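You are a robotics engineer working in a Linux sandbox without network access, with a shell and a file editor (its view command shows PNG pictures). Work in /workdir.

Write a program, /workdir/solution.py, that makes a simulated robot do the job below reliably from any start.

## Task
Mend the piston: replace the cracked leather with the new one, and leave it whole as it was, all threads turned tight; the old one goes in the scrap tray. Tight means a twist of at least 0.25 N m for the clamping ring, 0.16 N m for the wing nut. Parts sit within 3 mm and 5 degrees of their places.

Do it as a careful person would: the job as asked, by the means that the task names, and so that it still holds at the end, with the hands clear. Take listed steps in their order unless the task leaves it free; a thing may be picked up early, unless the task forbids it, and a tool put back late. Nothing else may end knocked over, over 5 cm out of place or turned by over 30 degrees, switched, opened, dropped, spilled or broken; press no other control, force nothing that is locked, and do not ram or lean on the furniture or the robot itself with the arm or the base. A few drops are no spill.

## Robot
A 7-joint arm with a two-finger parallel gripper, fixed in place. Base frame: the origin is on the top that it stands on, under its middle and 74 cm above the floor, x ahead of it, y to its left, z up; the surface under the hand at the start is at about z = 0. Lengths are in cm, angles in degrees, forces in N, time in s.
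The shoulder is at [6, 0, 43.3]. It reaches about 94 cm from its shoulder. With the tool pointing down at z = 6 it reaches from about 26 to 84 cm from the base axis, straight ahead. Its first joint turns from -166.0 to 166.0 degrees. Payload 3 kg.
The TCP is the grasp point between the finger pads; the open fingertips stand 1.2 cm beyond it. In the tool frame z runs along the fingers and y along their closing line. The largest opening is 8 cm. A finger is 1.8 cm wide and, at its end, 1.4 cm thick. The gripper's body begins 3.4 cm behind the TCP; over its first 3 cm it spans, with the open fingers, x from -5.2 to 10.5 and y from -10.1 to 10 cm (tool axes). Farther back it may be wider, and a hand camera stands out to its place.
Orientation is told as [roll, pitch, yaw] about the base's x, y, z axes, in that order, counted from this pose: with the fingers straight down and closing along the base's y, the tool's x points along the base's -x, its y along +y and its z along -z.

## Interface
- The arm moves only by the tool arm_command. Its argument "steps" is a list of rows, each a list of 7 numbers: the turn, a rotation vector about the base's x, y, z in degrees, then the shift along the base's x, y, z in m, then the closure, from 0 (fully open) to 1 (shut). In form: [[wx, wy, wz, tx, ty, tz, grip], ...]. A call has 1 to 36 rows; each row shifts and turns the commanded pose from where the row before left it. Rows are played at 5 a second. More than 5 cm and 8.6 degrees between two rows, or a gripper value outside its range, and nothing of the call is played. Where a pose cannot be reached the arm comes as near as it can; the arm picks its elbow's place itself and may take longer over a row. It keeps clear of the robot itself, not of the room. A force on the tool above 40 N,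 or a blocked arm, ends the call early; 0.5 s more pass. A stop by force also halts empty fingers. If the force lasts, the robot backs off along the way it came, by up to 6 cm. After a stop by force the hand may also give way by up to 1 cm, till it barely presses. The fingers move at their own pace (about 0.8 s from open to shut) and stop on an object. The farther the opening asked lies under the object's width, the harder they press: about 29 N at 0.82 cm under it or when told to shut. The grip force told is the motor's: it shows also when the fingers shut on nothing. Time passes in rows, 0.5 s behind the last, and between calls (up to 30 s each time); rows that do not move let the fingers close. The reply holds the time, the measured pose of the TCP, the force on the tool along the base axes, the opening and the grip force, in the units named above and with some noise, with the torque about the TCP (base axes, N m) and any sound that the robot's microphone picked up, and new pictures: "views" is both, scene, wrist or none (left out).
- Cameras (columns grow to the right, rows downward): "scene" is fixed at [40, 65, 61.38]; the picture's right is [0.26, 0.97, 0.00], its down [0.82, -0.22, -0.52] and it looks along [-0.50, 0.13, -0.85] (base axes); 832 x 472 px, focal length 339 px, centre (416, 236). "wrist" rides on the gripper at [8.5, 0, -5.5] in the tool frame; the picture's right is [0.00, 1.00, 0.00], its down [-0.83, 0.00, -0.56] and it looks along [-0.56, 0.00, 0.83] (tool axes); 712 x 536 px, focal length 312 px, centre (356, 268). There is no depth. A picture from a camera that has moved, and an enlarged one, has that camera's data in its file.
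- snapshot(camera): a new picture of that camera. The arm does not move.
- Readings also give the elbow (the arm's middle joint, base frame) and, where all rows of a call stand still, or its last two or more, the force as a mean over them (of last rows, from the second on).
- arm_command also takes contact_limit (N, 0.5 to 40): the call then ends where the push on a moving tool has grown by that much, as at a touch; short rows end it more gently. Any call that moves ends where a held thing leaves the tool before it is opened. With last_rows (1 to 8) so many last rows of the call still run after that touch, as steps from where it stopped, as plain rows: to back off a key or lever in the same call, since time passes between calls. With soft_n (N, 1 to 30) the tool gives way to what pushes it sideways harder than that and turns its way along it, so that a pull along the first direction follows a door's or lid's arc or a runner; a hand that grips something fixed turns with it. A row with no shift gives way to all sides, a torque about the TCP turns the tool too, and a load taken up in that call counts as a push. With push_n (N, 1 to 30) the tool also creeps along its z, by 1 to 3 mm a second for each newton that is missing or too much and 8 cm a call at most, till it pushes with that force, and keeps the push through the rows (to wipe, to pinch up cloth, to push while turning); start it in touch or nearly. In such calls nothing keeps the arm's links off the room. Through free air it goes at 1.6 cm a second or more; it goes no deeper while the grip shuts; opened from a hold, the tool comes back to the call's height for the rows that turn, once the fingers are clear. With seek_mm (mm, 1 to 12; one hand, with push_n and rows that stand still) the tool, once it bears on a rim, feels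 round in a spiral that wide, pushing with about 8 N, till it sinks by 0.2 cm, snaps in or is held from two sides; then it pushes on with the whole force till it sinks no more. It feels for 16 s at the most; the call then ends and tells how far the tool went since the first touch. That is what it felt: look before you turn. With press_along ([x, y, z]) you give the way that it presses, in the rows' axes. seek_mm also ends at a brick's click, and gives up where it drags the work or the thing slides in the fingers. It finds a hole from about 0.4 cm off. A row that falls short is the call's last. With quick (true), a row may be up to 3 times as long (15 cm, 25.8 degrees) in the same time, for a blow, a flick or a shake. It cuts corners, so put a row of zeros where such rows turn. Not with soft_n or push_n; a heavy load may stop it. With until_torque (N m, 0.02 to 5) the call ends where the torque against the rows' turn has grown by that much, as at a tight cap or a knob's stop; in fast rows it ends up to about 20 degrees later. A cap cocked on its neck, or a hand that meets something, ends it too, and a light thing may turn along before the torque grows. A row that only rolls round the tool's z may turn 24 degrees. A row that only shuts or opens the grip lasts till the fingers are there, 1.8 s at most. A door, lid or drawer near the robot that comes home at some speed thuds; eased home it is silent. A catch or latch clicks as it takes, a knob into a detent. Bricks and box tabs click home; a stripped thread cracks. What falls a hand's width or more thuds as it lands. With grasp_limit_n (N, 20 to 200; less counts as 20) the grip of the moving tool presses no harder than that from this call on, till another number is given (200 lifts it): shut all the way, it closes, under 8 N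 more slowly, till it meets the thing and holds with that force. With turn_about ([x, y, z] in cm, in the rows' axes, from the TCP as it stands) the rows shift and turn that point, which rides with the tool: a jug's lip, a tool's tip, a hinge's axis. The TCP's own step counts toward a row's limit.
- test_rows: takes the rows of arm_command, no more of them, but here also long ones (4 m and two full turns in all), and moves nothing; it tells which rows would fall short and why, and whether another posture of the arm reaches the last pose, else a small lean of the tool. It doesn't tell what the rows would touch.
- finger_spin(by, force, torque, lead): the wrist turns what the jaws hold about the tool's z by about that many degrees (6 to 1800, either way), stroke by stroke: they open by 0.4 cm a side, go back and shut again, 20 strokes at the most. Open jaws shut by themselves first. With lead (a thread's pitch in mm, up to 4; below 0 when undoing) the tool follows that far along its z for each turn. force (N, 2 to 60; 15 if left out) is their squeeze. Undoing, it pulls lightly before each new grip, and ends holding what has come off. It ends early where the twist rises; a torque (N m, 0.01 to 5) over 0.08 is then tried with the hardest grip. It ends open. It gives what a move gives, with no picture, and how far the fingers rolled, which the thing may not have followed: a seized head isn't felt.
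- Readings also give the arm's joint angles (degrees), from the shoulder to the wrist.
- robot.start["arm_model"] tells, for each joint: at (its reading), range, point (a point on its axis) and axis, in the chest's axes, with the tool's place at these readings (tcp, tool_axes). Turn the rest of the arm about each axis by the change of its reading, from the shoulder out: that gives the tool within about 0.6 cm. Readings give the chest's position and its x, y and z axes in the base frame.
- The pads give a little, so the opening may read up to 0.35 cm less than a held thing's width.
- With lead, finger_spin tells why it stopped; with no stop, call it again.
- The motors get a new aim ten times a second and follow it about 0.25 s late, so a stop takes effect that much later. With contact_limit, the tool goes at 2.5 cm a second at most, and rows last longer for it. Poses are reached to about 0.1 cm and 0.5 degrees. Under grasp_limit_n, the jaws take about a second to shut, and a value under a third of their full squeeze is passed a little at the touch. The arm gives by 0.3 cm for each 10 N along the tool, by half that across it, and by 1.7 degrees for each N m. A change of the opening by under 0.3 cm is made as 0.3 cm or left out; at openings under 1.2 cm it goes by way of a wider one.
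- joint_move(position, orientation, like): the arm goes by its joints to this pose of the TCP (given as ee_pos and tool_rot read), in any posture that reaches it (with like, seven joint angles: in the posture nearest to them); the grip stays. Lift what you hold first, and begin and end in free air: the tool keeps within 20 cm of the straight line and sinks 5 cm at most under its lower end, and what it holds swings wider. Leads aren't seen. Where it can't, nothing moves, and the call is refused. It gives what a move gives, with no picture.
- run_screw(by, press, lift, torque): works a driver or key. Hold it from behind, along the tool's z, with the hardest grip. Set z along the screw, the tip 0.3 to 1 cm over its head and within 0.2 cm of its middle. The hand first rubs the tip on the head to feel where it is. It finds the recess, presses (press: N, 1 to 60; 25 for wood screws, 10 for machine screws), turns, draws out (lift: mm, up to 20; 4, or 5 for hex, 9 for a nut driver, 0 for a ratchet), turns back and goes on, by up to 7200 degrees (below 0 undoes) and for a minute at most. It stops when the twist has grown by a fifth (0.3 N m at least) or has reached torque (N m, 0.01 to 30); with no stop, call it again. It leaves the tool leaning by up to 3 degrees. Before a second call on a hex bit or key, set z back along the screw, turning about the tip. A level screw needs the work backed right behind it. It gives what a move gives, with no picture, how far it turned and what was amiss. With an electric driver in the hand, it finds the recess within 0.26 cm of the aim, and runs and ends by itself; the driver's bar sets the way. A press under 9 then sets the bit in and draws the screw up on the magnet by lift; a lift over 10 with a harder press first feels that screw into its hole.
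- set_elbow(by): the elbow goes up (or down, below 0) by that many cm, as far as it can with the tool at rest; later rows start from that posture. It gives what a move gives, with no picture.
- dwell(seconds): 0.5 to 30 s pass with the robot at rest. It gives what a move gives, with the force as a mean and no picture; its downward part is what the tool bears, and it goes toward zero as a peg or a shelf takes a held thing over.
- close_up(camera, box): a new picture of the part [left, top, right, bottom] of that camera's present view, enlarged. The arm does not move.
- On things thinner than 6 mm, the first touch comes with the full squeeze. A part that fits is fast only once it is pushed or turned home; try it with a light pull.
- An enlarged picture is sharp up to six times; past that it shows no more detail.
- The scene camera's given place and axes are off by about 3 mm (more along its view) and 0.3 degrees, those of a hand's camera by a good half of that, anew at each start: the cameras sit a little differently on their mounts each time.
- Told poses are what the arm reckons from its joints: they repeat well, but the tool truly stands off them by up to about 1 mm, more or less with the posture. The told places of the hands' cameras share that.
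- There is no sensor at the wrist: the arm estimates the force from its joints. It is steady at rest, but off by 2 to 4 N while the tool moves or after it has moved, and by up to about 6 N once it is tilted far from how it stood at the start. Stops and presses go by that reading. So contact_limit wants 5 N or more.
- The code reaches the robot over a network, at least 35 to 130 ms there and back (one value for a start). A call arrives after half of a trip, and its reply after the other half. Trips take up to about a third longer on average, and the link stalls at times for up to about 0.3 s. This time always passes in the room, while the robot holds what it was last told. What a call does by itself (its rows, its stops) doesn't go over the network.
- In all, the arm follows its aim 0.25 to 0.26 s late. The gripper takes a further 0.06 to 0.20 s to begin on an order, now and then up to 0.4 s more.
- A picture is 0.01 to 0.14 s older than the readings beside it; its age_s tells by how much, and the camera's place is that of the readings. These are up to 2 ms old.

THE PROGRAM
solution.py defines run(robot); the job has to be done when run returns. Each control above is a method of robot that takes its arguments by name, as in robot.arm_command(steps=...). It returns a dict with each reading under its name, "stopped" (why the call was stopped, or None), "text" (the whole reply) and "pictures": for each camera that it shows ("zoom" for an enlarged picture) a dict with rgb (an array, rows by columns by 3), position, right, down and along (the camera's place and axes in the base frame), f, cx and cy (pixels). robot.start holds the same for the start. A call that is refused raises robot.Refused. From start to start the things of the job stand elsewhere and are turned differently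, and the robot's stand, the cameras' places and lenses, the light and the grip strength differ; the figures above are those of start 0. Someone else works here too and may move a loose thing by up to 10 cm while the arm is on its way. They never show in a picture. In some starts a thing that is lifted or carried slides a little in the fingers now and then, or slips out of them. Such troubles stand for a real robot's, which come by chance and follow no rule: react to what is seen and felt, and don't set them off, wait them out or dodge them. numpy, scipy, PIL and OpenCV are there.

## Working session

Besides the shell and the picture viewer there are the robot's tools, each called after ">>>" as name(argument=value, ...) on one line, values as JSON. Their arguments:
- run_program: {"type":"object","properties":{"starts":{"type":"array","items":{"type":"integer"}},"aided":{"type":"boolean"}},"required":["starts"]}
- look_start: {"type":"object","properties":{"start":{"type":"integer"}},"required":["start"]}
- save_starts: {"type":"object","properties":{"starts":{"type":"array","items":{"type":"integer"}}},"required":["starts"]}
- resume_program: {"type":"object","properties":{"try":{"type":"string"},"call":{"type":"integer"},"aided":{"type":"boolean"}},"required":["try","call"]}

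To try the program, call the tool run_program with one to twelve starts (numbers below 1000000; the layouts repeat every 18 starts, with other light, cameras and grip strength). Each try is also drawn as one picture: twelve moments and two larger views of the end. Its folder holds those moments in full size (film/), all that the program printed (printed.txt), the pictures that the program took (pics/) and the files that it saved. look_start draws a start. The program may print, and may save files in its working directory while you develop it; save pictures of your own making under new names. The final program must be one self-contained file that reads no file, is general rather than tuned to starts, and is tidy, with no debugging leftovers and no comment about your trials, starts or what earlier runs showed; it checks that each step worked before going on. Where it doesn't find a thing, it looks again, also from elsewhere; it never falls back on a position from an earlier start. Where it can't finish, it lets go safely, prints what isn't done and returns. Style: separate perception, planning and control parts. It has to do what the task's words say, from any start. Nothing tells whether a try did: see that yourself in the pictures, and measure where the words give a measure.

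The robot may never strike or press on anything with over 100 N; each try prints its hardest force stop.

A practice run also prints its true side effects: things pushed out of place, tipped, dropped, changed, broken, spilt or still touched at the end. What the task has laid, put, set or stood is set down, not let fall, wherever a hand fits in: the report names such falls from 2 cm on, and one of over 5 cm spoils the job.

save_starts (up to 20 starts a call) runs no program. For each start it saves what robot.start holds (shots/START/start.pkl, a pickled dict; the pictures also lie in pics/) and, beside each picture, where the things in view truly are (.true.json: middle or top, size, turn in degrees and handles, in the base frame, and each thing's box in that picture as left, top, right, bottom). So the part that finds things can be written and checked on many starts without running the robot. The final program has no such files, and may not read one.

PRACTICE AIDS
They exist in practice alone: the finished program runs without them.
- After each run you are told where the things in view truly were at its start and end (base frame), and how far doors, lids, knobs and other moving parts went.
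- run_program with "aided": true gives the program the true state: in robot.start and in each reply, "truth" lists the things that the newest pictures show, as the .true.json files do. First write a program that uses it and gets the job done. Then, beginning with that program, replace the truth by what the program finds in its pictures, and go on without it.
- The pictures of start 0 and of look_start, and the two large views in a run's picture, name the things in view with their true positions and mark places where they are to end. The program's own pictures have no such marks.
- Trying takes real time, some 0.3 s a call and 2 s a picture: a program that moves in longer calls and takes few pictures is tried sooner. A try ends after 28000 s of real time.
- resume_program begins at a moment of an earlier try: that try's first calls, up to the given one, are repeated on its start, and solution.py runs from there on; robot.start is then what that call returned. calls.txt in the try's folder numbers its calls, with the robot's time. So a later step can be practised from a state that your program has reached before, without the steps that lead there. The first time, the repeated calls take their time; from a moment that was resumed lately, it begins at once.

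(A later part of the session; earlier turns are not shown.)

```bash
cd /workdir && cat src/b_perception.py src/c_parts.py
```

```text
# ----------------------------------------------------------------------------------------------
# Perception
# ----------------------------------------------------------------------------------------------

# A colour is (log red/green, log blue/green, log green), counted from that of the table's wood.
# Each class is one or more boxes of such values, given by their lowest and highest corners.
WOOD = ((-0.07, -0.14, -1.2), (0.08, 0.10, 0.7))
WARM = ((-0.08, -0.50, -1.5), (0.45, 0.19, 0.8))
GREY = ((-0.32, 0.17, -1.2), (-0.09, 0.50, 1.2))
DARK_GREY = ((-0.36, 0.20, -1.3), (-0.10, 0.55, -0.15))
BLACK = ((-0.34, 0.18, -2.6), (-0.08, 0.55, -0.6))
RED = ((0.32, -0.08, -1.5), (0.90, 0.36, -0.2))
TAN = ((0.08, -0.40, -1.0), (0.36, -0.04, 0.3))
GLARE = ((-0.32, -0.22, 0.25), (-0.12, 0.40, 1.2))
BRASS = ((-0.20, -1.20, -2.2), (0.28, -0.22, 1.1)) + GLARE
GREEN = ((-0.80, 0.00, -1.6), (-0.36, 0.42, -0.1))
BLUE = ((-1.00, 0.55, -1.5), (-0.28, 1.10, 0.4))
WOOD_FROM_WHITE = np.array([0.20, -0.32])
EDGE_WEIGHTS = np.array([2.0, 2.0, 1.0], np.float32)
NO_SHIFT = np.zeros((1, 3))


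def likeness(colours, boxes):
    """1 for colours inside the class, falling to 0 just outside it."""
    outside = [(np.maximum(low - colours, colours - high) / (0.06, 0.06, 0.25)).max(-1)
               for low, high in np.reshape(boxes, (-1, 2, 3))]
    return np.clip(1.0 - np.min(outside, 0), 0.0, 1.0)


class Picture:
    """A picture of the hand camera, with the tool's pose at that moment."""

    def __init__(self, shot, tool, opening, mount, wood=None):
        self.focal, self.centre = shot["f"], np.array([shot["cx"], shot["cy"]]) - 0.5
        self.tool = tool
        self.mount = mount
        axes = np.column_stack([shot["right"], shot["down"], shot["along"]])
        self._camera_in_tool = Pose(tool.inward(np.array(shot["position"])), tool.axes.T @ axes)
        level = np.log(cv2.GaussianBlur(shot["rgb"].astype(np.float32), (0, 0), 0.8) + 6.0)
        red, green, blue = np.moveaxis(level, -1, 0)
        self.colour = np.stack([red - green, blue - green, green], -1)
        self.open_view = self._beside_hand(opening)
        self.wood = self._wood_colour(wood)
        self.colour -= self.wood
        self._blurred = {}

    def camera(self, mount=None):
        """The camera's pose; the mount is the shift and turn by which it sits off its told place."""
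        local = self._camera_in_tool.nudged(self.mount if mount is None else mount)
        return Pose(self.tool.outward(local.position), self.tool.axes @ local.axes)

    def project(self, points, mount=None):
        local = self.camera(mount).inward(points)
        return self.centre + self.focal * local[..., :2] / np.maximum(local[..., 2:], 0.1)

    def on_plane(self, pixels, z):
        camera = self.camera()
        flat = (np.asarray(pixels, float) - self.centre) / self.focal
        rays = np.concatenate([flat, np.ones_like(flat[..., :1])], -1) @ camera.axes.T
        return camera.position + rays * (z - camera.position[2]) / np.minimum(rays[..., 2:], -0.05)

    def scale(self, point):
        """Pixels to the cm at a point."""
        return self.focal / max(self.camera().inward(point)[2], 3.0)

    def shows(self, pixels):
        return self.sample(self.open_view, pixels, border=cv2.BORDER_CONSTANT) > 0.99

    def hull(self, points):
        """True where the picture shows the space that the points enclose."""
        mask = np.zeros(self.colour.shape[:2], np.uint8)
        return cv2.fillConvexPoly(mask, cv2.convexHull(self.project(points).astype(np.int32)), 1) > 0

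    def without(self, points):
        """This picture with the space that the points enclose counted as hidden."""
        other = copy.copy(self)
        other.open_view = self.open_view * ~self.hull(points)
        return other

    def edge_image(self, blur):
        blur = max(round(blur * 2) / 2, 0.5)
        if blur not in self._blurred:
            self._blurred[blur] = cv2.GaussianBlur(self.colour * EDGE_WEIGHTS, (0, 0), blur)
        return self._blurred[blur]

    @staticmethod
    def sample(image, pixels, border=cv2.BORDER_REPLICATE):
        flat = np.clip(pixels, -9.0, 9999.0).astype(np.float32).reshape(-1, 2)
        padded = np.pad(flat, ((0, 1024 - len(flat) % 1024), (0, 0))).reshape(-1, 1024, 2)
        values = cv2.remap(image, padded, None, cv2.INTER_LINEAR, borderMode=border)
        return values.reshape(-1, *image.shape[2:])[:len(flat)].reshape(*pixels.shape[:-1], *image.shape[2:])

    def _beside_hand(self, opening):
        """1 where neither a finger nor the palm is in the picture."""
        inner = opening / 2 - 0.05
        finger = np.array([(x, inner + out, z) for x in (-1.1, 1.1)
                           for out, z in ((0.0, 1.35), (1.7, 1.35), (0.0, -4.0), (3.3, -4.0))])
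        palm = grid([-2.0, 1.7], [-9.0, 9.0], [-3.3, -5.0]).reshape(-1, 3)
        hand = [self.hull(self.tool.outward(corners)) for corners in (finger, finger * (1, -1, 1), palm)]
        return (~np.any(hand, 0)).astype(np.float32)

    def _wood_colour(self, known):
        """The table's colour: the commonest one near that known, or near what the white fingers suggest."""
        pixels = self.colour[::4, ::4].reshape(-1, 3)
        seen = self.open_view[::4, ::4].ravel() > 0
        if known is None:
            finger = self.colour[470:500, np.r_[60:100, 612:652]].reshape(-1, 3)
            known = np.median(finger, 0) + (*WOOD_FROM_WHITE, -0.2)
        wood = np.array(known)
        for reach in (0.09, 0.06, 0.04):
            near = seen & (np.abs(pixels[:, :2] - wood[:2]) < (reach, 1.4 * reach)).all(1)
            if near.mean() < 0.03:
                break
            wood = np.median(pixels[near], 0)
        return wood


class Shape:
    """A thing as the camera sees it: its edges, its coloured faces and the solid that hides them.

    A body is a profile of (radius, height) corners. It is swept round the z axis, or, where a
    thickness is given, it stands as two flat wings in the x-z plane. A face is points and their colour.
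    """

    CELL = 0.02

    def __init__(self, bodies, faces):
        self.bodies, self.faces = bodies, faces
        edges = [self._wing_edges(*body) if body[1] else self._rims(body[0]) for body in bodies]
        self.points, self.tangents = (np.concatenate(parts) for parts in zip(*edges))
        self.radius, self.height = np.concatenate([profile for profile, _ in bodies]).max(0)
        self.colour = faces[0][1] if faces else None
        self.middle = UP * (self.points[:, 2].min() + self.height) / 2
        self.winged = any(thickness for _, thickness in bodies)
        self._sections = [self._section(profile) for profile, _ in bodies]

    def raised(self, height):
        return Shape([([(r, z + height) for r, z in profile], thickness) for profile, thickness in self.bodies],
                     [(points + height * UP, colour) for points, colour in self.faces])

    def surrounded(self, colour):
        """This shape, lying on a surface of that colour."""
        return Shape(self.bodies, self.faces + [band(self.radius + 0.8, 0.0, colour)])

    def all_round(self, marks):
        """This shape with faces on its underside and its flanks too, and with the marks that tell top from bottom.

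        Flanks mirror the table when seen aslant, so their points lie a little inside, where such a view misses them.
        """
        faces, sunk = [*self.faces, *marks], 0.08
        for profile, thickness in self.bodies:
            if thickness:
                inner = (np.array(profile) + np.mean(profile, 0)) / 2
                faces += [(np.array([(side * r, y, z) for r, z in inner for side in (-1, 1)]), self.colour)
                          for y in (sunk - thickness / 2, thickness / 2 - sunk)]
            else:
                bore, widest = profile[0][0], max(profile)[0]
                flank = np.mean([z for r, z in profile if r > widest - 0.1])
                faces += [band((bore + widest) / 2, 0.0, self.colour), band(widest - sunk, flank, self.colour)]
        return Shape(self.bodies, faces)

    def __add__(self, other):
        return Shape(self.bodies + other.bodies, self.faces + other.faces)

    def hides(self, points, eye):
        """Which of the points the solid hides from the eye (both in the shape's frame)."""
        rays = eye - points
        rays /= np.linalg.norm(rays, axis=1, keepdims=True)
        probes = points[:, None] + rays[:, None] * np.geomspace(0.1, 8.0, 40)[:, None]
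        hidden = np.zeros(len(points), bool)
        for (_, thickness), section in zip(self.bodies, self._sections):
            radius = np.abs(probes[..., 0]) if thickness else np.hypot(probes[..., 0], probes[..., 1])
            row = np.clip(probes[..., 2] / self.CELL, 0, section.shape[0] - 1).astype(int)
            column = np.clip(radius / self.CELL, 0, section.shape[1] - 1).astype(int)
            inside = section[row, column]
            hidden |= (inside & (np.abs(probes[..., 1]) < thickness / 2) if thickness else inside).any(1)
        return hidden

    def _section(self, profile):
        corners = np.round(np.array(profile) / self.CELL).astype(np.int32)
        section = np.zeros(corners.max(0)[::-1] + 3, np.uint8)
        cv2.fillPoly(section, [corners], 1)
        return ndimage.binary_erosion(section)

    @staticmethod
    def circle(radius, z, count):
        angle = (np.arange(count) + 0.5) * 2 * np.pi / count
        cos, sin, zero = np.cos(angle), np.sin(angle), np.zeros(count)
        return np.stack([radius * cos, radius * sin, zero + z], 1), np.stack([-sin, cos, zero], 1)

    def _rims(self, profile):
        circles = [self.circle(r, z, round(16 + 16 * r)) for r, z in profile if r > 0]
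        return tuple(np.concatenate(parts) for parts in zip(*circles))

    @staticmethod
    def _wing_edges(profile, thickness):
        points, tangents = [], []
        for (a, b), side, face in itertools.product(zip(profile, profile[1:]), (-1, 1), (-0.5, 0.5)):
            start, end = (np.array([side * r, face * thickness, z]) for r, z in (a, b))
            points += [start + (end - start) * share for share in (0.125, 0.375, 0.625, 0.875)]
            tangents += [(end - start) / np.linalg.norm(end - start)] * 4
        return np.array(points), np.array(tangents)


def band(radius, z, colour):
    """A face that goes round the z axis."""
    return Shape.circle(radius, z, 24)[0], colour


def outline(picture, shape, pose):
    """The shape's edge points that face the camera, and the edges' normals in the picture."""
    seen = ~shape.hides(shape.points, pose.inward(picture.camera().position))
    points, tangents = shape.points[seen], shape.tangents[seen]
    along = picture.project(pose.outward(points + 0.01 * tangents)) - picture.project(pose.outward(points))
    along /= np.linalg.norm(along, axis=1, keepdims=True) + 1e-9
    return points, along[:, ::-1] * (1, -1)


def colour_match(picture, shape, pose, shifts=NO_SHIFT):
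    """For each shift of the pose, how well the shape's faces have their colours (0 to 1)."""
    eye, shares = pose.inward(picture.camera().position), []
    for points, colour in shape.faces:
        points = points[~shape.hides(points, eye)]
        if len(points) > 3:
            pixels = picture.project(pose.outward(points) + shifts[:, None])
            shown = picture.shows(pixels)
            alike = likeness(picture.sample(picture.colour, pixels), colour) * shown
            shares.append(alike.sum(1) / np.maximum(shown.sum(1), 0.6 * len(points)))
    return np.mean(shares, 0) if shares else np.zeros(len(shifts))


def edge_match(picture, shape, pose, shifts, tolerance):
    """For each shift of the pose, how well the picture has edges where the shape has (0 to 1)."""
    points, normals = outline(picture, shape, pose)
    reach = max(tolerance * picture.scale(pose.outward(shape.middle)), 1.0)
    image = picture.edge_image(0.5 * reach)
    pixels = picture.project(pose.outward(points) + shifts[:, None])
    step = np.linalg.norm(picture.sample(image, pixels + reach * normals)
                          - picture.sample(image, pixels - reach * normals), axis=-1)
    shown = picture.shows(pixels)
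    return (step / (step + 0.25) * shown).sum(1) / np.maximum(shown.sum(1), 0.6 * len(points))


def best_pose(pictures, shape, poses, shifts, tolerance):
    """The best of the poses, each tried with each shift."""
    shifts = shifts.reshape(-1, 3)
    scores = np.array([sum(edge_match(picture, shape, pose, shifts, tolerance)
                           + 0.3 * colour_match(picture, shape, pose, shifts) for picture in pictures)
                       for pose in poses])
    pose, shift = np.unravel_index(scores.argmax(), scores.shape)
    return Pose(poses[pose].position + shifts[shift], poses[pose].axes)


def nearby_edges(picture, shape, pose, reach):
    """Pairs the shape's edge points with the picture's edges within reach (cm) of them.

    Gives the points, their normals, the pixels found and the share of points that found one.
    """
    points, normals = outline(picture, shape, pose)
    pixels = picture.project(pose.outward(points))
    shown = picture.shows(pixels)
    points, normals, pixels = points[shown], normals[shown], pixels[shown]
    scale = picture.scale(pose.outward(shape.middle))
    offsets = span(max(reach * scale, 1.0) + 1.0, 0.5)
    line = picture.sample(picture.edge_image(0.015 * scale),
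                          pixels[:, None] + offsets[:, None] * normals[:, None])
    slope = np.linalg.norm(line[:, 2:] - line[:, :-2], axis=-1)
    peak = (slope[:, 1:-1] > slope[:, :-2]) & (slope[:, 1:-1] >= slope[:, 2:]) & (slope[:, 1:-1] > 0.025)
    offsets = offsets[2:-2]
    merit = peak * np.sqrt(slope[:, 1:-1]) * (1.0 - 0.5 * (offsets / offsets[-1]) ** 2)
    found = peak.any(1)
    pixels = pixels + offsets[merit.argmax(1), None] * normals
    return points[found], normals[found], pixels[found], found.sum() / max(len(found), 0.5 * len(shown), 1)


def solve(pairings, pose, freedom, mount_freedom=np.zeros(6)):
    """The pose and the camera mount that best lay paired edge points on their pixels.

    The freedoms tell how far each of the six numbers is likely to be off; 0 keeps one as it is.
    """
    spread = np.concatenate([freedom, mount_freedom])
    free = spread > 0
    mount = pairings[0][0].mount

    def unpack(values):
        change = np.zeros(12)
        change[free] = values * spread[free]
        return pose.nudged(change[:6]), mount + change[6:]

    def misses(values, robust):
        moved, moved_mount = unpack(values)
        gaps = np.concatenate([((picture.project(moved.outward(points), moved_mount) - pixels) * normals).sum(1)
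                               / picture.scale(pose.outward(points.mean(0))) / 0.025
                               for picture, (points, normals, pixels, _) in pairings])
        return np.concatenate([0.5 * (np.sign(gaps) * np.sqrt(np.log1p(gaps ** 2)) if robust else gaps), values])

    values = np.zeros(free.sum())
    for robust in (False, True):
        values = least_squares(misses, values, args=(robust,), max_nfev=12).x
    return unpack(values)


def refine(pictures, shape, pose, freedom):
    for reach in (0.13, 0.08, 0.05):
        pairings = [(picture, nearby_edges(picture, shape, pose, reach)) for picture in pictures]
        if all(len(edges[0]) > 10 for _, edges in pairings):
            pose = solve(pairings, pose, freedom)[0]
    return pose

def leather_cup(colour):
    profile = [(0.85, 0.0), (2.55, 0.0), (2.9, 0.45), (2.9, 1.74), (2.65, 1.74), (2.55, 0.42), (0.85, 0.42)]
    return Shape([(profile, 0)], [band(1.2, 0.42, colour), band(1.9, 0.42, colour), band(2.77, 1.74, colour)])


OLD_LEATHER_SHAPE = leather_cup(BLACK)
NEW_LEATHER_SHAPE = leather_cup(TAN)
RING_SHAPE = Shape([([(0.85, 0.0), (2.44, 0.0), (2.38, 2.8), (0.83, 2.8)], 0)],
                   [band(1.05, 2.8, BRASS), band(2.15, 2.8, BRASS)])
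RING_HOLES = band(1.6, 2.8, DARK_GREY + BLACK)
RUBBER_SHAPE = Shape([([(0.67, 0.0), (2.82, 0.0), (2.82, 0.5), (0.67, 0.5)], 0)],
                     [band(1.0, 0.5, RED), band(2.45, 0.5, RED)])
WEIGHT_SHAPE = Shape([([(0.67, 0.0), (2.12, 0.0), (2.12, 0.88), (1.92, 1.1), (1.22, 1.1), (1.19, 1.47),
                        (0.67, 1.5)], 0)], [band(0.9, 1.5, DARK_GREY), band(1.7, 1.12, DARK_GREY)])
NUT_SHAPE = Shape([([(0.53, 0.0), (1.05, 0.0), (1.05, 1.22), (0.53, 1.22)], 0),
                   ([(1.0, 0.4), (1.96, 0.75), (2.48, 1.75), (2.15, 2.4), (1.45, 2.22), (1.0, 1.27)], 0.48)],
                  [band(0.78, 1.22, GREY)])
ROD_SHAPE = Shape([([(0.0, 7.7), (0.6, 7.7), (0.6, 11.8), (0.47, 11.8), (0.47, 13.4), (0.0, 13.4)], 0)], [])
STACK = ROD_SHAPE + RUBBER_SHAPE.raised(9.2) + WEIGHT_SHAPE.raised(9.7) + NUT_SHAPE.raised(11.8)
PISTON = STACK + Shape([([(0.0, 6.0), (2.9, 6.0), (2.9, 7.7), (0.0, 7.7)], 0)],
                       [band(3.8, 0.9, GREEN), band(9.0, 0.0, WOOD)])
UPRIGHT = ((0, 0, 0),)
EITHER_WAY_UP = UPRIGHT + ((180, 0, 0),)
NUT_RESTS = EITHER_WAY_UP + ((90, 0, 0), (122, 0, 0), (0, 113, 0))
TRAY_HALF = np.array([6.5, 5.5])
TRAY_HEIGHT, TRAY_FLOOR = 2.5, 0.4
PISTON_HEIGHT = 14.2
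PISTON_HULL = np.concatenate([Shape.circle(r, z, 16)[0] for r, z in ((7.5, 0.0), (3.6, PISTON_HEIGHT))])
STACK_HULL = np.concatenate([Shape.circle(r, z, 16)[0] for r, z in ((3.0, 6.0), (2.5, PISTON_HEIGHT))])


def fit_quality(picture, shape, pose):
    """0 to 1: high only where both the edges and the colours are those of the shape."""
    edges = edge_match(picture, shape, pose, NO_SHIFT, 0.06)[0]
    return math.sqrt(edges * colour_match(picture, shape, pose)[0])


def locate(picture, shape, around, reach):
    """The likeliest upright pose of a shape within reach of a place (at its height), and its quality."""
    shifts = grid(span(reach, 0.3), span(reach, 0.3), [0.0])[:, :, 0]
    likely = colour_match(picture, shape, Pose.upright(around), shifts.reshape(-1, 3))
    likely = ndimage.gaussian_filter(likely.reshape(shifts.shape[:2]), 1.0)
    peaks = likely == ndimage.maximum_filter(likely, 7)
    found = []
    for shift in shifts[peaks][np.argsort(-likely[peaks])[:6]]:
        poses = [Pose.upright(around + shift, yaw) for yaw in (range(0, 180, 12) if shape.winged else [0])]
        pose = best_pose([picture], shape, poses, grid(span(0.9, 0.1), span(0.9, 0.1), [0.0]), 0.1)
        pose = refine([picture], shape, pose, [0.3, 0.3, 0, 0, 0, 6.0 * shape.winged])
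        found.append((pose, fit_quality(picture, shape, pose)))
    return max(found, key=lambda item: item[1])


def locate_held(picture, shape, expected):
    """The pose of a part between the fingers, where it may have slid or swung, and its quality.

    Edges in the background can pass for those of a leaning part, so a level pose gets a head start.
    """
    closing, found = picture.tool.axes[:, 1], []
    for slide, swing, head_start in ((1.2, 0, 0.03), (0.3, 5, 0.0), (1.2, 20, 0.0)):
        slides = grid(span(slide, 0.08), span(slide, 0.08)) @ np.array([np.cross(closing, UP), UP])
        poses = [expected.nudged(np.r_[0, 0, 0, angle * closing]) for angle in span(swing, 5)]
        pose = best_pose([picture], shape, poses, slides, 0.07)
        pose = refine([picture], shape, pose, [0.3] * 3 + [2.0 if swing else 0.5] * 3)
        found.append((pose, edge_match(picture, shape, pose, NO_SHIFT, 0.025)[0] + head_start))
    pose, _ = max(found, key=lambda item: item[1])
    return pose, fit_quality(picture, shape, pose)


def locate_on_rod(picture, shape, piston, heights):
    """The likeliest pose of a part on the piston's rod at one of the heights, and its quality."""
    poses = [Pose.upright(piston, yaw) for yaw in (range(0, 180, 6) if shape.winged else [0])]
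    pose = best_pose([picture], shape, poses, grid([0.0], [0.0], heights), 0.08)
    pose = refine([picture], shape, pose, [0, 0, 0.3, 0, 0, 6.0 * shape.winged])
    return pose, fit_quality(picture, shape, pose)


def colour_spots(pictures, shape, around, reach):
    """The places where the pictures agree on a spot of the shape's colour and size, the plainest first."""
    cell = 0.5
    cells = at_height(around, 1.0) + grid(span(reach, cell), span(reach, cell), [0.0])[:, :, 0]
    alike, sightings = np.zeros((2, *cells.shape[:2]))
    for picture in pictures:
        pixels = picture.project(cells)
        alike += picture.shows(pixels) * picture.sample(likeness(picture.colour, shape.colour), pixels)
        sightings += picture.shows(pixels)
    inner, outer = (ndimage.gaussian_filter(alike / sightings.clip(1.5), share * shape.radius / cell)
                    for share in (0.5, 1.3))
    contrast = inner - 1.5 * outer
    peaks = (contrast == ndimage.maximum_filter(contrast, 9)) & (contrast > 0.08)
    return cells[peaks][np.argsort(-contrast[peaks])]


def evidence(picture, shape, pose):
    """How much of the picture a pose explains: each edge that is found adds to it, each one missing takes away."""
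    share = len(outline(picture, shape, pose)[0]) / len(shape.points)
    return (2 * share * (edge_match(picture, shape, pose, NO_SHIFT, 0.04) - 0.2)
            + 0.4 * colour_match(picture, shape, pose))[0]


def locate_astray(pictures, shape, around, rests):
    """The pose of a part that may lie any way up, from close pictures, and its quality.

    The rests are the turns that bring it into the ways it can lie on the bare table; these get a head start over
    leaning on something. Metal that lies askew mirrors the table, so colour counts for little in the quality.
    """
    def poses_about(middle, tipped):
        count = 30 if shape.winged else max(round(24 * math.hypot(*tipped[:2, 2])), 1)
        attitudes = [turn(360 * index / count * UP) @ tipped for index in range(count)]
        return [Pose(middle - axes @ shape.middle, axes) for axes in attitudes]

    def alike(picture):
        image = (likeness(picture.colour, shape.colour) * picture.open_view).astype(np.float32)
        inner, outer = (cv2.GaussianBlur(image, (0, 0), share * shape.radius * picture.scale(around))
                        for share in (0.55, 1.3))
        return picture.sample(inner - outer, picture.project(cells))

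    def fitted(poses, shifts, freedom):
        pose = best_pose(pictures, shape, poses, shifts, 0.2)
        pose = best_pose(pictures, shape, [pose], grid(*[span(reach, 0.1) for reach in freedom[:3]]), 0.08)
        return refine(pictures, shape, refine(pictures, shape, pose, freedom), freedom)

    def mean(measure, pose, *options):
        return np.mean([measure(picture, shape, pose, *options) for picture in pictures])

    cells = at_height(around, 2.0) + grid(span(2.4, 0.2), span(2.4, 0.2), span(1.4, 0.2)).reshape(-1, 3)
    middle, found = cells[sum(map(alike, pictures)).argmax()], []
    for lean in range(0, max(90, np.max(rests)) + 1, 15):
        poses = poses_about(middle, turn([lean, 0.0, 0.0]))
        found.append((fitted(poses, grid(*[span(0.9, 0.3)] * 3), [0.3] * 3 + [6.0] * 3), 0.0))
    for tipped in turn(rests):
        poses = poses_about(at_height(around, ((shape.middle - shape.points) @ tipped[2]).max()), tipped)
        shifts = grid(span(3.0, 0.2), span(3.0, 0.2), [0.0])
        found.append((fitted(poses, shifts, [0.3, 0.3, 0.1, 0, 0, 6.0 * shape.winged]), 0.08))
    pose, _ = max(found, key=lambda item: mean(evidence, item[0]) + item[1])
    return pose, mean(edge_match, pose, NO_SHIFT, 0.04) + 0.2 * mean(colour_match, pose)


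def locate_tray(picture, around, reach):
    """The likeliest pose of the scrap tray and its quality: a rectangle that is blue from foot to rim."""
    cell = 0.3
    cells = at_height(around, 0) + grid(span(reach + 9, cell), span(reach + 9, cell), [0.0])[:, :, 0]
    foot, rim = (picture.project(cells + z * UP) for z in (0.6, TRAY_HEIGHT))
    blue = np.minimum(*(likeness(picture.sample(picture.colour, pixels), BLUE) for pixels in (foot, rim)))
    votes = ((2 * blue - 1) * (picture.shows(foot) & picture.shows(rim))).astype(np.float32)
    near, found = grid(span(10.2, cell), span(10.2, cell), [0.0])[:, :, 0], []
    for yaw in range(0, 180, 3):
        beyond = (np.abs(Pose.upright(np.zeros(3), yaw).inward(near)[..., :2]) - TRAY_HALF).max(-1)
        inside, border = beyond < 0, (beyond >= 0) & (beyond < 1.2)
        kernel = (inside / inside.sum() - border / border.sum()).astype(np.float32) / 2
        score = cv2.filter2D(votes, -1, kernel, borderType=cv2.BORDER_CONSTANT)
        best = np.unravel_index(score.argmax(), score.shape)
        found.append((Pose.upright(cells[best], yaw), score[best]))
    return max(found, key=lambda item: item[1])


def calibrate(pictures, rough):
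    """The piston's pose and the camera's mount, from close pictures taken at several headings."""
    pairings = []
    for picture in pictures:
        pose = best_pose([picture], STACK, [rough], grid(span(0.9, 0.06), span(0.9, 0.06), [0.0]), 0.05)
        pose = refine([picture], STACK, pose, [0.3, 0.3, 0.3, 0, 0, 3.0])
        pairings.append((picture, nearby_edges(picture, STACK, pose, 0.05)))
    return solve(pairings, rough, [1.0, 1.0, 0.06, 0, 0, 5.0], np.full(6, 0.2))


class Survey:
    """What pictures from above tell of the piston's surroundings: bare table, and tall things.

    Space is clear wherever some picture looks through it onto the table or onto something low.
    """

    REACH, HEIGHT = 55, 30

    def __init__(self, pictures, piston):
        self.corner = at_height(piston, 0) - (self.REACH, self.REACH, 0)
        cells = at_height(piston, 0) + grid(span(self.REACH, 1), span(self.REACH, 1), np.arange(self.HEIGHT + 1))
        clear, covered = np.zeros((2, *cells.shape[:3]), bool)
        wood, sightings = np.zeros((2, *cells.shape[:2]))
        for picture in pictures:
            pixels = picture.project(cells)
            shown = picture.shows(pixels)
            tall = picture.sample(self._tall_things(picture, piston), pixels) > 0.5
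            clear |= shown & ~tall
            covered |= shown & tall
            in_sight = (shown & ~tall)[:, :, 0]
            wood += in_sight * picture.sample(likeness(picture.colour, WOOD), pixels[:, :, 0])
            sightings += in_sight
        footing = ndimage.binary_opening((covered & ~clear)[:, :, 0], iterations=1)
        footing = ndimage.binary_dilation(footing, iterations=1)
        self._to_tall = ndimage.distance_transform_edt(clear | ~footing[:, :, None]) - 0.5
        bare = ndimage.median_filter(wood > 0.6 * sightings, 3)
        self._to_not_bare = ndimage.distance_transform_edt(np.pad(bare, 1))[1:-1, 1:-1] - 0.5
        self._table = cells[:, :, 0, :2]

    @staticmethod
    def _tall_things(picture, piston):
        low = (likeness(picture.colour, WARM + BLUE) > 0.5) | picture.hull(piston + PISTON_HULL)
        low = cv2.morphologyEx(low.astype(np.uint8), cv2.MORPH_CLOSE, np.ones((5, 5), np.uint8))
        _, labels, stats, _ = cv2.connectedComponentsWithStats(low)
        drawn_on_something = stats[labels, cv2.CC_STAT_AREA] < 0.03 * low.size
        return ((low == 0) | drawn_on_something).astype(np.float32)

    def _look_up(self, field, points):
        index = np.moveaxis((points - self.corner)[..., :field.ndim], -1, 0)
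        return ndimage.map_coordinates(field, index, order=1, mode="nearest")

    def room(self, points):
        """The distance from each point to the nearest tall thing."""
        return np.hypot(self._look_up(self._to_tall, points).clip(0), (points[..., 2] - self.HEIGHT).clip(0))

    def bare(self, points):
        """The radius of bare table round each point."""
        return self._look_up(self._to_not_bare, points)

    def mark_taken(self, points):
        """Counts the table as not bare under these points."""
        distance = np.linalg.norm(self._table[:, :, None] - points[:, :2], axis=-1).min(-1)
        self._to_not_bare = np.minimum(self._to_not_bare, distance - 1.0)
```

>>> run_program(starts=[1020,1021,1022,1023,1024,1025,1026,1027,1028,1029,1030,1031])

```text
start 1020: the program ran to its end; ended at 989 s after 565 calls; force stops 0; side effects: none; picture: runs/045_start1020/film.png
truly, at the start (base frame, cm): new leather middle [68.4, 8.8, 0.9], turned -3.0 degrees; valve rubber middle [57.0, 13.0, 9.4], turned 0.0 degrees; valve weight middle [57.0, 13.0, 10.4], turned 0.0 degrees; clamping ring middle [57.0, 13.0, 7.8], turned 0.0 degrees; wing nut middle [57.0, 13.0, 13.0], turned 0.0 degrees; cracked leather middle [57.0, 13.0, 6.9], turned 0.0 degrees; pist scrap top [89.9, 12.9, 0.4], turned 16.0 degrees; leaflet middle [27.5, 37.7, 13.3], turned 17.0 degrees; parts rest middle [30.0, 10.0, 1.1], turned 0.0 degrees
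truly, at the end (base frame, cm): new leather middle [57.0, 13.0, 6.9], turned 28.0 degrees; valve rubber middle [57.0, 13.0, 9.4], turned 0.0 degrees; valve weight middle [56.9, 13.0, 10.4], turned 0.0 degrees; clamping ring middle [57.0, 13.0, 7.8], turned 52.0 degrees; wing nut middle [57.0, 13.0, 13.0], turned 0.0 degrees; cracked leather middle [87.5, 12.4, 1.3], turned 164.0 degrees; pist scrap top [89.9, 12.9, 0.4], turned 16.0 degrees; parts rest middle [30.0, 10.0, 1.1], turned 0.0 degrees; leaflet middle [27.5, 37.7, 13.3], turned 17.0 degrees; scrap tray middle [89.9, 12.9, 1.3], turned 16.0 degrees
Trying again because the part slipped from the fingers.
The clamping ring is tight: it bears a twist of 0.84 N m.
The wing nut is tight: it bears a twist of 0.72 N m.
The piston has its new leather, and the cracked one is in the scrap tray.

start 1021: the program ran to its end; ended at 985 s after 541 calls; force stops 0; side effects: none; picture: runs/045_start1021/film.png
truly, at the start (base frame, cm): new leather middle [63.1, 26.7, 0.9], turned -83.0 degrees; valve rubber middle [47.0, 18.0, 9.4], turned 0.0 degrees; valve weight middle [47.0, 18.0, 10.4], turned 0.0 degrees; clamping ring middle [47.0, 18.0, 7.8], turned 0.0 degrees; wing nut middle [47.0, 18.0, 13.0], turned 0.0 degrees; cracked leather middle [47.0, 18.0, 6.9], turned 0.0 degrees; pist scrap top [82.2, 26.1, 0.4], turned -34.0 degrees; leaflet middle [20.2, 38.4, 13.3], turned 12.0 degrees; parts rest middle [20.0, 15.0, 1.1], turned 0.0 degrees
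truly, at the end (base frame, cm): new leather middle [47.1, 18.0, 6.9], turned -37.0 degrees; valve rubber middle [47.0, 18.0, 9.4], turned 7.0 degrees; valve weight middle [47.1, 18.0, 10.4], turned 0.0 degrees; clamping ring middle [47.0, 18.0, 7.8], turned 80.0 degrees; wing nut middle [47.0, 18.0, 13.0], turned -1.0 degrees; cracked leather middle [82.4, 26.1, 1.3], turned -173.0 degrees; pist scrap top [82.3, 26.1, 0.4], turned -34.0 degrees; leaflet middle [20.2, 38.4, 13.3], turned 12.0 degrees; parts rest middle [20.0, 15.0, 1.1], turned 0.0 degrees
The clamping ring is tight: it bears a twist of 0.61 N m.
The wing nut is tight: it bears a twist of 0.67 N m.
The piston has its new leather, and the cracked one is in the scrap tray.

start 1022: the program ran to its end; ended at 1102 s after 593 calls; force stops 0; side effects: none; picture: runs/045_start1022/film.png
truly, at the start (base frame, cm): new leather middle [75.6, 7.3, 0.9], turned -167.0 degrees; valve rubber middle [57.0, 13.0, 9.4], turned 0.0 degrees; valve weight middle [57.0, 13.0, 10.4], turned 0.0 degrees; clamping ring middle [57.0, 13.0, 7.8], turned 0.0 degrees; wing nut middle [57.0, 13.0, 13.0], turned 0.0 degrees; cracked leather middle [57.0, 13.0, 6.9], turned 0.0 degrees; pist scrap top [89.7, 11.8, 0.4], turned -176.0 degrees; parts rest middle [30.0, 10.0, 1.1], turned 0.0 degrees; leaflet middle [35.1, 41.5, 13.3], turned 1.0 degrees
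truly, at the end (base frame, cm): new leather middle [57.0, 13.0, 6.9], turned -74.0 degrees; valve rubber middle [57.0, 13.0, 9.4], turned -21.0 degrees; valve weight middle [56.9, 13.0, 10.4], turned 0.0 degrees; clamping ring middle [57.0, 13.0, 7.8], turned 77.0 degrees; wing nut middle [57.0, 13.0, 13.0], turned 0.0 degrees; cracked leather middle [87.4, 11.7, 1.3], turned 173.0 degrees; pist scrap top [89.7, 11.8, 0.4], turned -176.0 degrees; parts rest middle [30.0, 10.0, 1.1], turned 0.0 degrees; leaflet middle [35.1, 41.5, 13.3], turned 1.0 degrees; scrap tray middle [89.7, 11.8, 1.3], turned -176.0 degrees
The clamping ring is tight: it bears a twist of 0.75 N m.
Trying again because the part slipped from the fingers.
The wing nut is tight: it bears a twist of 0.61 N m.
The piston has its new leather, and the cracked one is in the scrap tray.

start 1023: the program ran to its end; ended at 968 s after 549 calls; force stops 0; side effects: none; picture: runs/045_start1023/film.png
truly, at the start (base frame, cm): new leather middle [75.0, 23.6, 0.9], turned 84.0 degrees; valve rubber middle [57.0, 28.0, 9.4], turned 0.0 degrees; valve weight middle [57.0, 28.0, 10.4], turned 0.0 degrees; clamping ring middle [57.0, 28.0, 7.8], turned 0.0 degrees; wing nut middle [57.0, 28.0, 13.0], turned 0.0 degrees; cracked leather middle [57.0, 28.0, 6.9], turned 0.0 degrees; pist scrap top [89.7, 16.9, 0.4], turned -5.0 degrees
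truly, at the end (base frame, cm): new leather middle [57.0, 28.0, 6.9], turned 156.0 degrees; valve rubber middle [57.0, 28.0, 9.4], turned 1.0 degrees; valve weight middle [56.9, 28.0, 10.4], turned 1.0 degrees; clamping ring middle [57.0, 28.0, 7.8], turned 63.0 degrees; wing nut middle [57.0, 28.0, 13.0], turned 1.0 degrees; cracked leather middle [87.2, 17.2, 1.3], turned -173.0 degrees; pist scrap top [89.7, 17.0, 0.4], turned -5.0 degrees; leaflet middle [39.3, 52.5, 13.3], turned 16.0 degrees; parts rest middle [30.0, 25.0, 1.1], turned 0.0 degrees
The clamping ring is tight: it bears a twist of 0.63 N m.
The wing nut is tight: it bears a twist of 0.73 N m.
The piston has its new leather, and the cracked one is in the scrap tray.

start 1024: the program ran to its end; ended at 987 s after 543 calls; force stops 0; side effects: none; picture: runs/045_start1024/film.png
truly, at the start (base frame, cm): new leather middle [74.4, 14.8, 0.9], turned -42.0 degrees; valve rubber middle [52.0, 18.0, 9.4], turned 0.0 degrees; valve weight middle [52.0, 18.0, 10.4], turned 0.0 degrees; clamping ring middle [52.0, 18.0, 7.8], turned 0.0 degrees; wing nut middle [52.0, 18.0, 13.0], turned 0.0 degrees; cracked leather middle [52.0, 18.0, 6.9], turned 0.0 degrees; pist scrap top [88.2, 8.0, 0.4], turned 21.0 degrees
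truly, at the end (base frame, cm): new leather middle [52.1, 18.0, 6.9], turned -135.0 degrees; valve rubber middle [52.0, 17.9, 9.4], turned 0.0 degrees; valve weight middle [52.0, 17.9, 10.4], turned 0.0 degrees; clamping ring middle [52.0, 18.0, 7.8], turned 52.0 degrees; wing nut middle [52.0, 18.0, 13.0], turned -1.0 degrees; cracked leather middle [87.1, 7.6, 1.3], turned 163.0 degrees; pist scrap top [88.3, 8.0, 0.4], turned 21.0 degrees; parts rest middle [25.0, 15.0, 1.1], turned 0.0 degrees; leaflet middle [30.5, 45.9, 13.3], turned -11.0 degrees
The clamping ring is tight: it bears a twist of 0.66 N m.
The wing nut is tight: it bears a twist of 1.13 N m.
The piston has its new leather, and the cracked one is in the scrap tray.

start 1025: the program ran to its end; ended at 956 s after 547 calls; force stops 0; side effects: none; picture: runs/045_start1025/film.png
truly, at the start (base frame, cm): new leather middle [55.4, 14.0, 0.9], turned 34.0 degrees; valve rubber middle [47.0, 18.0, 9.4], turned 0.0 degrees; valve weight middle [47.0, 18.0, 10.4], turned 0.0 degrees; clamping ring middle [47.0, 18.0, 7.8], turned 0.0 degrees; wing nut middle [47.0, 18.0, 13.0], turned 0.0 degrees; cracked leather middle [47.0, 18.0, 6.9], turned 0.0 degrees; pist scrap top [69.4, 25.5, 0.4], turned 17.0 degrees; scrap tray middle [69.4, 25.5, 1.3], turned 17.0 degrees; parts rest middle [20.0, 15.0, 1.1], turned 0.0 degrees
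truly, at the end (base frame, cm): new leather middle [47.0, 18.0, 6.9], turned 49.0 degrees; valve rubber middle [47.1, 18.0, 9.4], turned -1.0 degrees; valve weight middle [47.0, 18.0, 10.4], turned 0.0 degrees; clamping ring middle [47.0, 18.0, 7.8], turned 85.0 degrees; wing nut middle [47.0, 18.0, 13.0], turned -1.0 degrees; cracked leather middle [69.4, 25.7, 1.3], turned -55.0 degrees; pist scrap top [69.4, 25.5, 0.4], turned 17.0 degrees; scrap tray middle [69.4, 25.5, 1.3], turned 17.0 degrees; parts rest middle [20.0, 15.0, 1.1], turned 0.0 degrees; leaflet middle [20.7, 42.9, 13.3], turned 20.0 degrees
The clamping ring is tight: it bears a twist of 0.72 N m.
The wing nut is tight: it bears a twist of 0.80 N m.
The piston has its new leather, and the cracked one is in the scrap tray.

start 1026: the program ran to its end; ended at 1046 s after 574 calls; force stops 0; side effects: none; picture: runs/045_start1026/film.png
truly, at the start (base frame, cm): new leather middle [28.3, 59.8, 0.9], turned -61.0 degrees; valve rubber middle [20.5, 46.0, 9.4], turned 45.0 degrees; valve weight middle [20.5, 46.0, 10.4], turned 45.0 degrees; clamping ring middle [20.5, 46.0, 7.8], turned 45.0 degrees; wing nut middle [20.5, 46.0, 13.0], turned 45.0 degrees; cracked leather middle [20.5, 46.0, 6.9], turned 45.0 degrees; pist scrap top [41.9, 75.2, 0.4], turned 83.0 degrees
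truly, at the end (base frame, cm): new leather middle [20.5, 46.0, 6.9], turned -41.0 degrees; valve rubber middle [20.5, 46.0, 9.4], turned 19.0 degrees; valve weight middle [20.5, 46.0, 10.4], turned 45.0 degrees; clamping ring middle [20.5, 46.0, 7.8], turned 127.0 degrees; wing nut middle [20.5, 46.0, 13.0], turned 45.0 degrees; cracked leather middle [41.8, 74.0, 1.3], turned -144.0 degrees; pist scrap top [41.9, 75.2, 0.4], turned 83.0 degrees; leaflet middle [-11.2, 55.1, 13.3], turned 36.0 degrees; parts rest middle [3.5, 24.7, 1.1], turned 45.0 degrees
The clamping ring is tight: it bears a twist of 0.77 N m.
Trying again because the part slipped from the fingers.
The wing nut is tight: it bears a twist of 1.01 N m.
The piston has its new leather, and the cracked one is in the scrap tray.

start 1027: the program ran to its end; ended at 1093 s after 586 calls; force stops 0; side effects: none; picture: runs/045_start1027/film.png
truly, at the start (base frame, cm): new leather middle [70.6, 5.1, 0.9], turned -84.0 degrees; valve rubber middle [57.0, 13.0, 9.4], turned 0.0 degrees; valve weight middle [57.0, 13.0, 10.4], turned 0.0 degrees; clamping ring middle [57.0, 13.0, 7.8], turned 0.0 degrees; wing nut middle [57.0, 13.0, 13.0], turned 0.0 degrees; cracked leather middle [57.0, 13.0, 6.9], turned 0.0 degrees; pist scrap top [82.3, 13.6, 0.4], turned 104.0 degrees; parts rest middle [30.0, 10.0, 1.1], turned 0.0 degrees
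truly, at the end (base frame, cm): new leather middle [57.1, 13.0, 6.9], turned 33.0 degrees; valve rubber middle [57.0, 13.0, 9.4], turned 0.0 degrees; valve weight middle [57.0, 13.0, 10.4], turned 0.0 degrees; clamping ring middle [57.0, 13.0, 7.8], turned 68.0 degrees; wing nut middle [57.0, 13.0, 13.0], turned 0.0 degrees; cracked leather middle [82.9, 13.3, 1.3], turned 118.0 degrees; pist scrap top [82.4, 13.5, 0.4], turned 104.0 degrees; scrap tray middle [82.4, 13.5, 1.3], turned 104.0 degrees; parts rest middle [30.0, 10.0, 1.1], turned 0.0 degrees
The clamping ring is tight: it bears a twist of 0.61 N m.
Trying again because the part slipped from the fingers.
The wing nut is tight: it bears a twist of 0.66 N m.
The piston has its new leather, and the cracked one is in the scrap tray.

start 1028: the program ran to its end; ended at 948 s after 533 calls; force stops 0; side effects: none; picture: runs/045_start1028/film.png
truly, at the start (base frame, cm): new leather middle [59.8, 31.0, 0.9], turned 36.0 degrees; valve rubber middle [42.0, 23.0, 9.4], turned 0.0 degrees; valve weight middle [42.0, 23.0, 10.4], turned 0.0 degrees; clamping ring middle [42.0, 23.0, 7.8], turned 0.0 degrees; wing nut middle [42.0, 23.0, 13.0], turned 0.0 degrees; cracked leather middle [42.0, 23.0, 6.9], turned 0.0 degrees; pist scrap top [69.3, 10.7, 0.4], turned 98.0 degrees
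truly, at the end (base frame, cm): new leather middle [42.0, 23.0, 6.9], turned 4.0 degrees; valve rubber middle [42.0, 23.0, 9.4], turned 0.0 degrees; valve weight middle [42.0, 23.0, 10.4], turned 0.0 degrees; clamping ring middle [42.0, 23.0, 7.8], turned -3.0 degrees; wing nut middle [42.0, 23.0, 13.0], turned 0.0 degrees; cracked leather middle [69.0, 10.9, 1.3], turned -42.0 degrees; pist scrap top [69.3, 10.7, 0.4], turned 98.0 degrees; parts rest middle [15.0, 20.0, 1.1], turned 0.0 degrees; leaflet middle [18.9, 48.3, 13.3], turned 10.0 degrees; scrap tray middle [69.3, 10.7, 1.3], turned 98.0 degrees
The clamping ring is tight: it bears a twist of 0.62 N m.
The wing nut is tight: it bears a twist of 0.80 N m.
The piston has its new leather, and the cracked one is in the scrap tray.

start 1029: the program ran to its end; ended at 1006 s after 548 calls; force stops 0; side effects: none; picture: runs/045_start1029/film.png
truly, at the start (base frame, cm): new leather middle [55.6, 25.4, 0.9], turned -133.0 degrees; valve rubber middle [47.0, 23.0, 9.4], turned 0.0 degrees; valve weight middle [47.0, 23.0, 10.4], turned 0.0 degrees; clamping ring middle [47.0, 23.0, 7.8], turned 0.0 degrees; wing nut middle [47.0, 23.0, 13.0], turned 0.0 degrees; cracked leather middle [47.0, 23.0, 6.9], turned 0.0 degrees; pist scrap top [85.3, 24.5, 0.4], turned -14.0 degrees
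truly, at the end (base frame, cm): new leather middle [47.1, 23.0, 6.9], turned -136.0 degrees; valve rubber middle [47.0, 23.0, 9.4], turned 1.0 degrees; valve weight middle [47.0, 23.0, 10.4], turned 0.0 degrees; clamping ring middle [47.0, 23.0, 7.8], turned 77.0 degrees; wing nut middle [47.0, 23.0, 13.0], turned 0.0 degrees; cracked leather middle [84.1, 24.9, 1.3], turned -168.0 degrees; pist scrap top [85.3, 24.5, 0.4], turned -14.0 degrees; leaflet middle [27.6, 48.3, 13.3], turned -4.0 degrees; parts rest middle [20.0, 20.0, 1.1], turned 0.0 degrees
The clamping ring is tight: it bears a twist of 0.64 N m.
The wing nut is tight: it bears a twist of 0.75 N m.
The piston has its new leather, and the cracked one is in the scrap tray.

start 1030: the program ran to its end; ended at 964 s after 532 calls; force stops 0; side effects: none; picture: runs/045_start1030/film.png
truly, at the start (base frame, cm): new leather middle [60.6, 22.4, 0.9], turned 67.0 degrees; valve rubber middle [52.0, 8.0, 9.4], turned 0.0 degrees; valve weight middle [52.0, 8.0, 10.4], turned 0.0 degrees; clamping ring middle [52.0, 8.0, 7.8], turned 0.0 degrees; wing nut middle [52.0, 8.0, 13.0], turned 0.0 degrees; cracked leather middle [52.0, 8.0, 6.9], turned 0.0 degrees; pist scrap top [78.5, 9.1, 0.4], turned 95.0 degrees; leaflet middle [14.9, 30.6, 13.3], turned -5.0 degrees
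truly, at the end (base frame, cm): new leather middle [52.1, 8.0, 6.9], turned 60.0 degrees; valve rubber middle [52.0, 7.9, 9.4], turned 1.0 degrees; valve weight middle [52.0, 7.9, 10.4], turned 0.0 degrees; clamping ring middle [52.0, 8.0, 7.8], turned 0.0 degrees; wing nut middle [52.0, 8.0, 13.0], turned 0.0 degrees; cracked leather middle [78.5, 9.0, 1.3], turned 127.0 degrees; pist scrap top [78.5, 9.1, 0.4], turned 95.0 degrees; scrap tray middle [78.5, 9.1, 1.3], turned 95.0 degrees; parts rest middle [25.0, 5.0, 1.1], turned 0.0 degrees
The clamping ring is tight: it bears a twist of 0.70 N m.
The wing nut is tight: it bears a twist of 0.95 N m.
The piston has its new leather, and the cracked one is in the scrap tray.

start 1031: the program ran to its end; ended at 994 s after 555 calls; force stops 0; side effects: none; picture: runs/045_start1031/film.png
truly, at the start (base frame, cm): new leather middle [66.3, 19.7, 0.9], turned -71.0 degrees; valve rubber middle [52.0, 23.0, 9.4], turned 0.0 degrees; valve weight middle [52.0, 23.0, 10.4], turned 0.0 degrees; clamping ring middle [52.0, 23.0, 7.8], turned 0.0 degrees; wing nut middle [52.0, 23.0, 13.0], turned 0.0 degrees; cracked leather middle [52.0, 23.0, 6.9], turned 0.0 degrees; pist scrap top [86.0, 20.5, 0.4], turned 1.0 degrees
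truly, at the end (base frame, cm): new leather middle [52.0, 22.9, 6.9], turned -118.0 degrees; valve rubber middle [52.0, 22.9, 9.4], turned -1.0 degrees; valve weight middle [51.9, 23.0, 10.4], turned 0.0 degrees; clamping ring middle [52.0, 23.0, 7.8], turned 83.0 degrees; wing nut middle [52.0, 23.0, 13.0], turned -1.0 degrees; cracked leather middle [84.8, 20.4, 1.3], turned 143.0 degrees; pist scrap top [86.0, 20.6, 0.4], turned 1.0 degrees; leaflet middle [37.6, 45.7, 13.3], turned -8.0 degrees; parts rest middle [25.0, 20.0, 1.1], turned 0.0 degrees
The clamping ring is tight: it bears a twist of 0.68 N m.
Trying again because the part slipped from the fingers.
The wing nut is tight: it bears a twist of 1.32 N m.
The piston has its new leather, and the cracked one is in the scrap tray.
```

```bash
cd /workdir && ls runs/045_start1022 && head -c 1500 runs/045_start1022/calls.txt; for s in 1020 1022 1026 1027 1031; do echo == $s; grep -n -i "left the tool\|slip\|thud" runs/045_start$s/calls.txt | head; done
```

```text
calls.txt
film
film.png
pics
printed.txt
solution.py
1 4.6 s arm_command
2 6.2 s arm_command
3 7.2 s arm_command
4 7.3 s snapshot
5 11.1 s arm_command
6 12.1 s arm_command
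7 12.2 s snapshot
8 14.5 s arm_command
9 15.5 s arm_command
10 15.6 s snapshot
11 18.1 s arm_command
12 19.1 s arm_command
13 19.2 s snapshot
14 22.8 s arm_command
15 25.0 s arm_command
16 25.1 s close_up
17 31.3 s arm_command
18 32.3 s arm_command
19 32.4 s close_up
20 33.5 s arm_command
21 36.7 s arm_command
22 37.7 s arm_command
23 37.8 s close_up
24 41.1 s arm_command
25 42.1 s arm_command
26 42.2 s close_up
27 44.2 s arm_command
28 46.4 s arm_command
29 46.5 s close_up
30 48.7 s arm_command
31 50.3 s arm_command
32 51.3 s arm_command
33 51.4 s close_up
34 52.5 s arm_command
35 53.5 s arm_command
36 55.5 s arm_command
37 57.7 s arm_command
38 58.8 s arm_command
39 60.2 s arm_command
40 62.5 s arm_command
41 64.4 s arm_command
42 66.8 s arm_command
43 68.2 s arm_command
44 70.6 s arm_command
45 72.4 s arm_command
46 74.8 s arm_command
47 76.2 s arm_command
48 78.6 s arm_command
49 80.2 s arm_command
50 82.7 s arm_command
51 84.0 s arm_command
52 86.5 s arm_command
53 88.3 s arm_command
54 90.7 s arm_command
55 92.1 s arm_command
56 94.5 s arm_command
57 96.1 s arm_command
58 98.5 s arm_command
59 99.9 s arm_command
60 102.3 s arm_command
61 104.4 s arm_command
62 106.8 s arm_command
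63 108.2 s arm_command
64 110.6 s arm_command
65 112.2 s arm_command
66 114.6 s arm_command
67 116.0 s arm_command
68 118.4 s arm_command
69 120.1 s arm_command
70 122.5 s arm_== 1020
== 1022
== 1026
== 1027
== 1031
```

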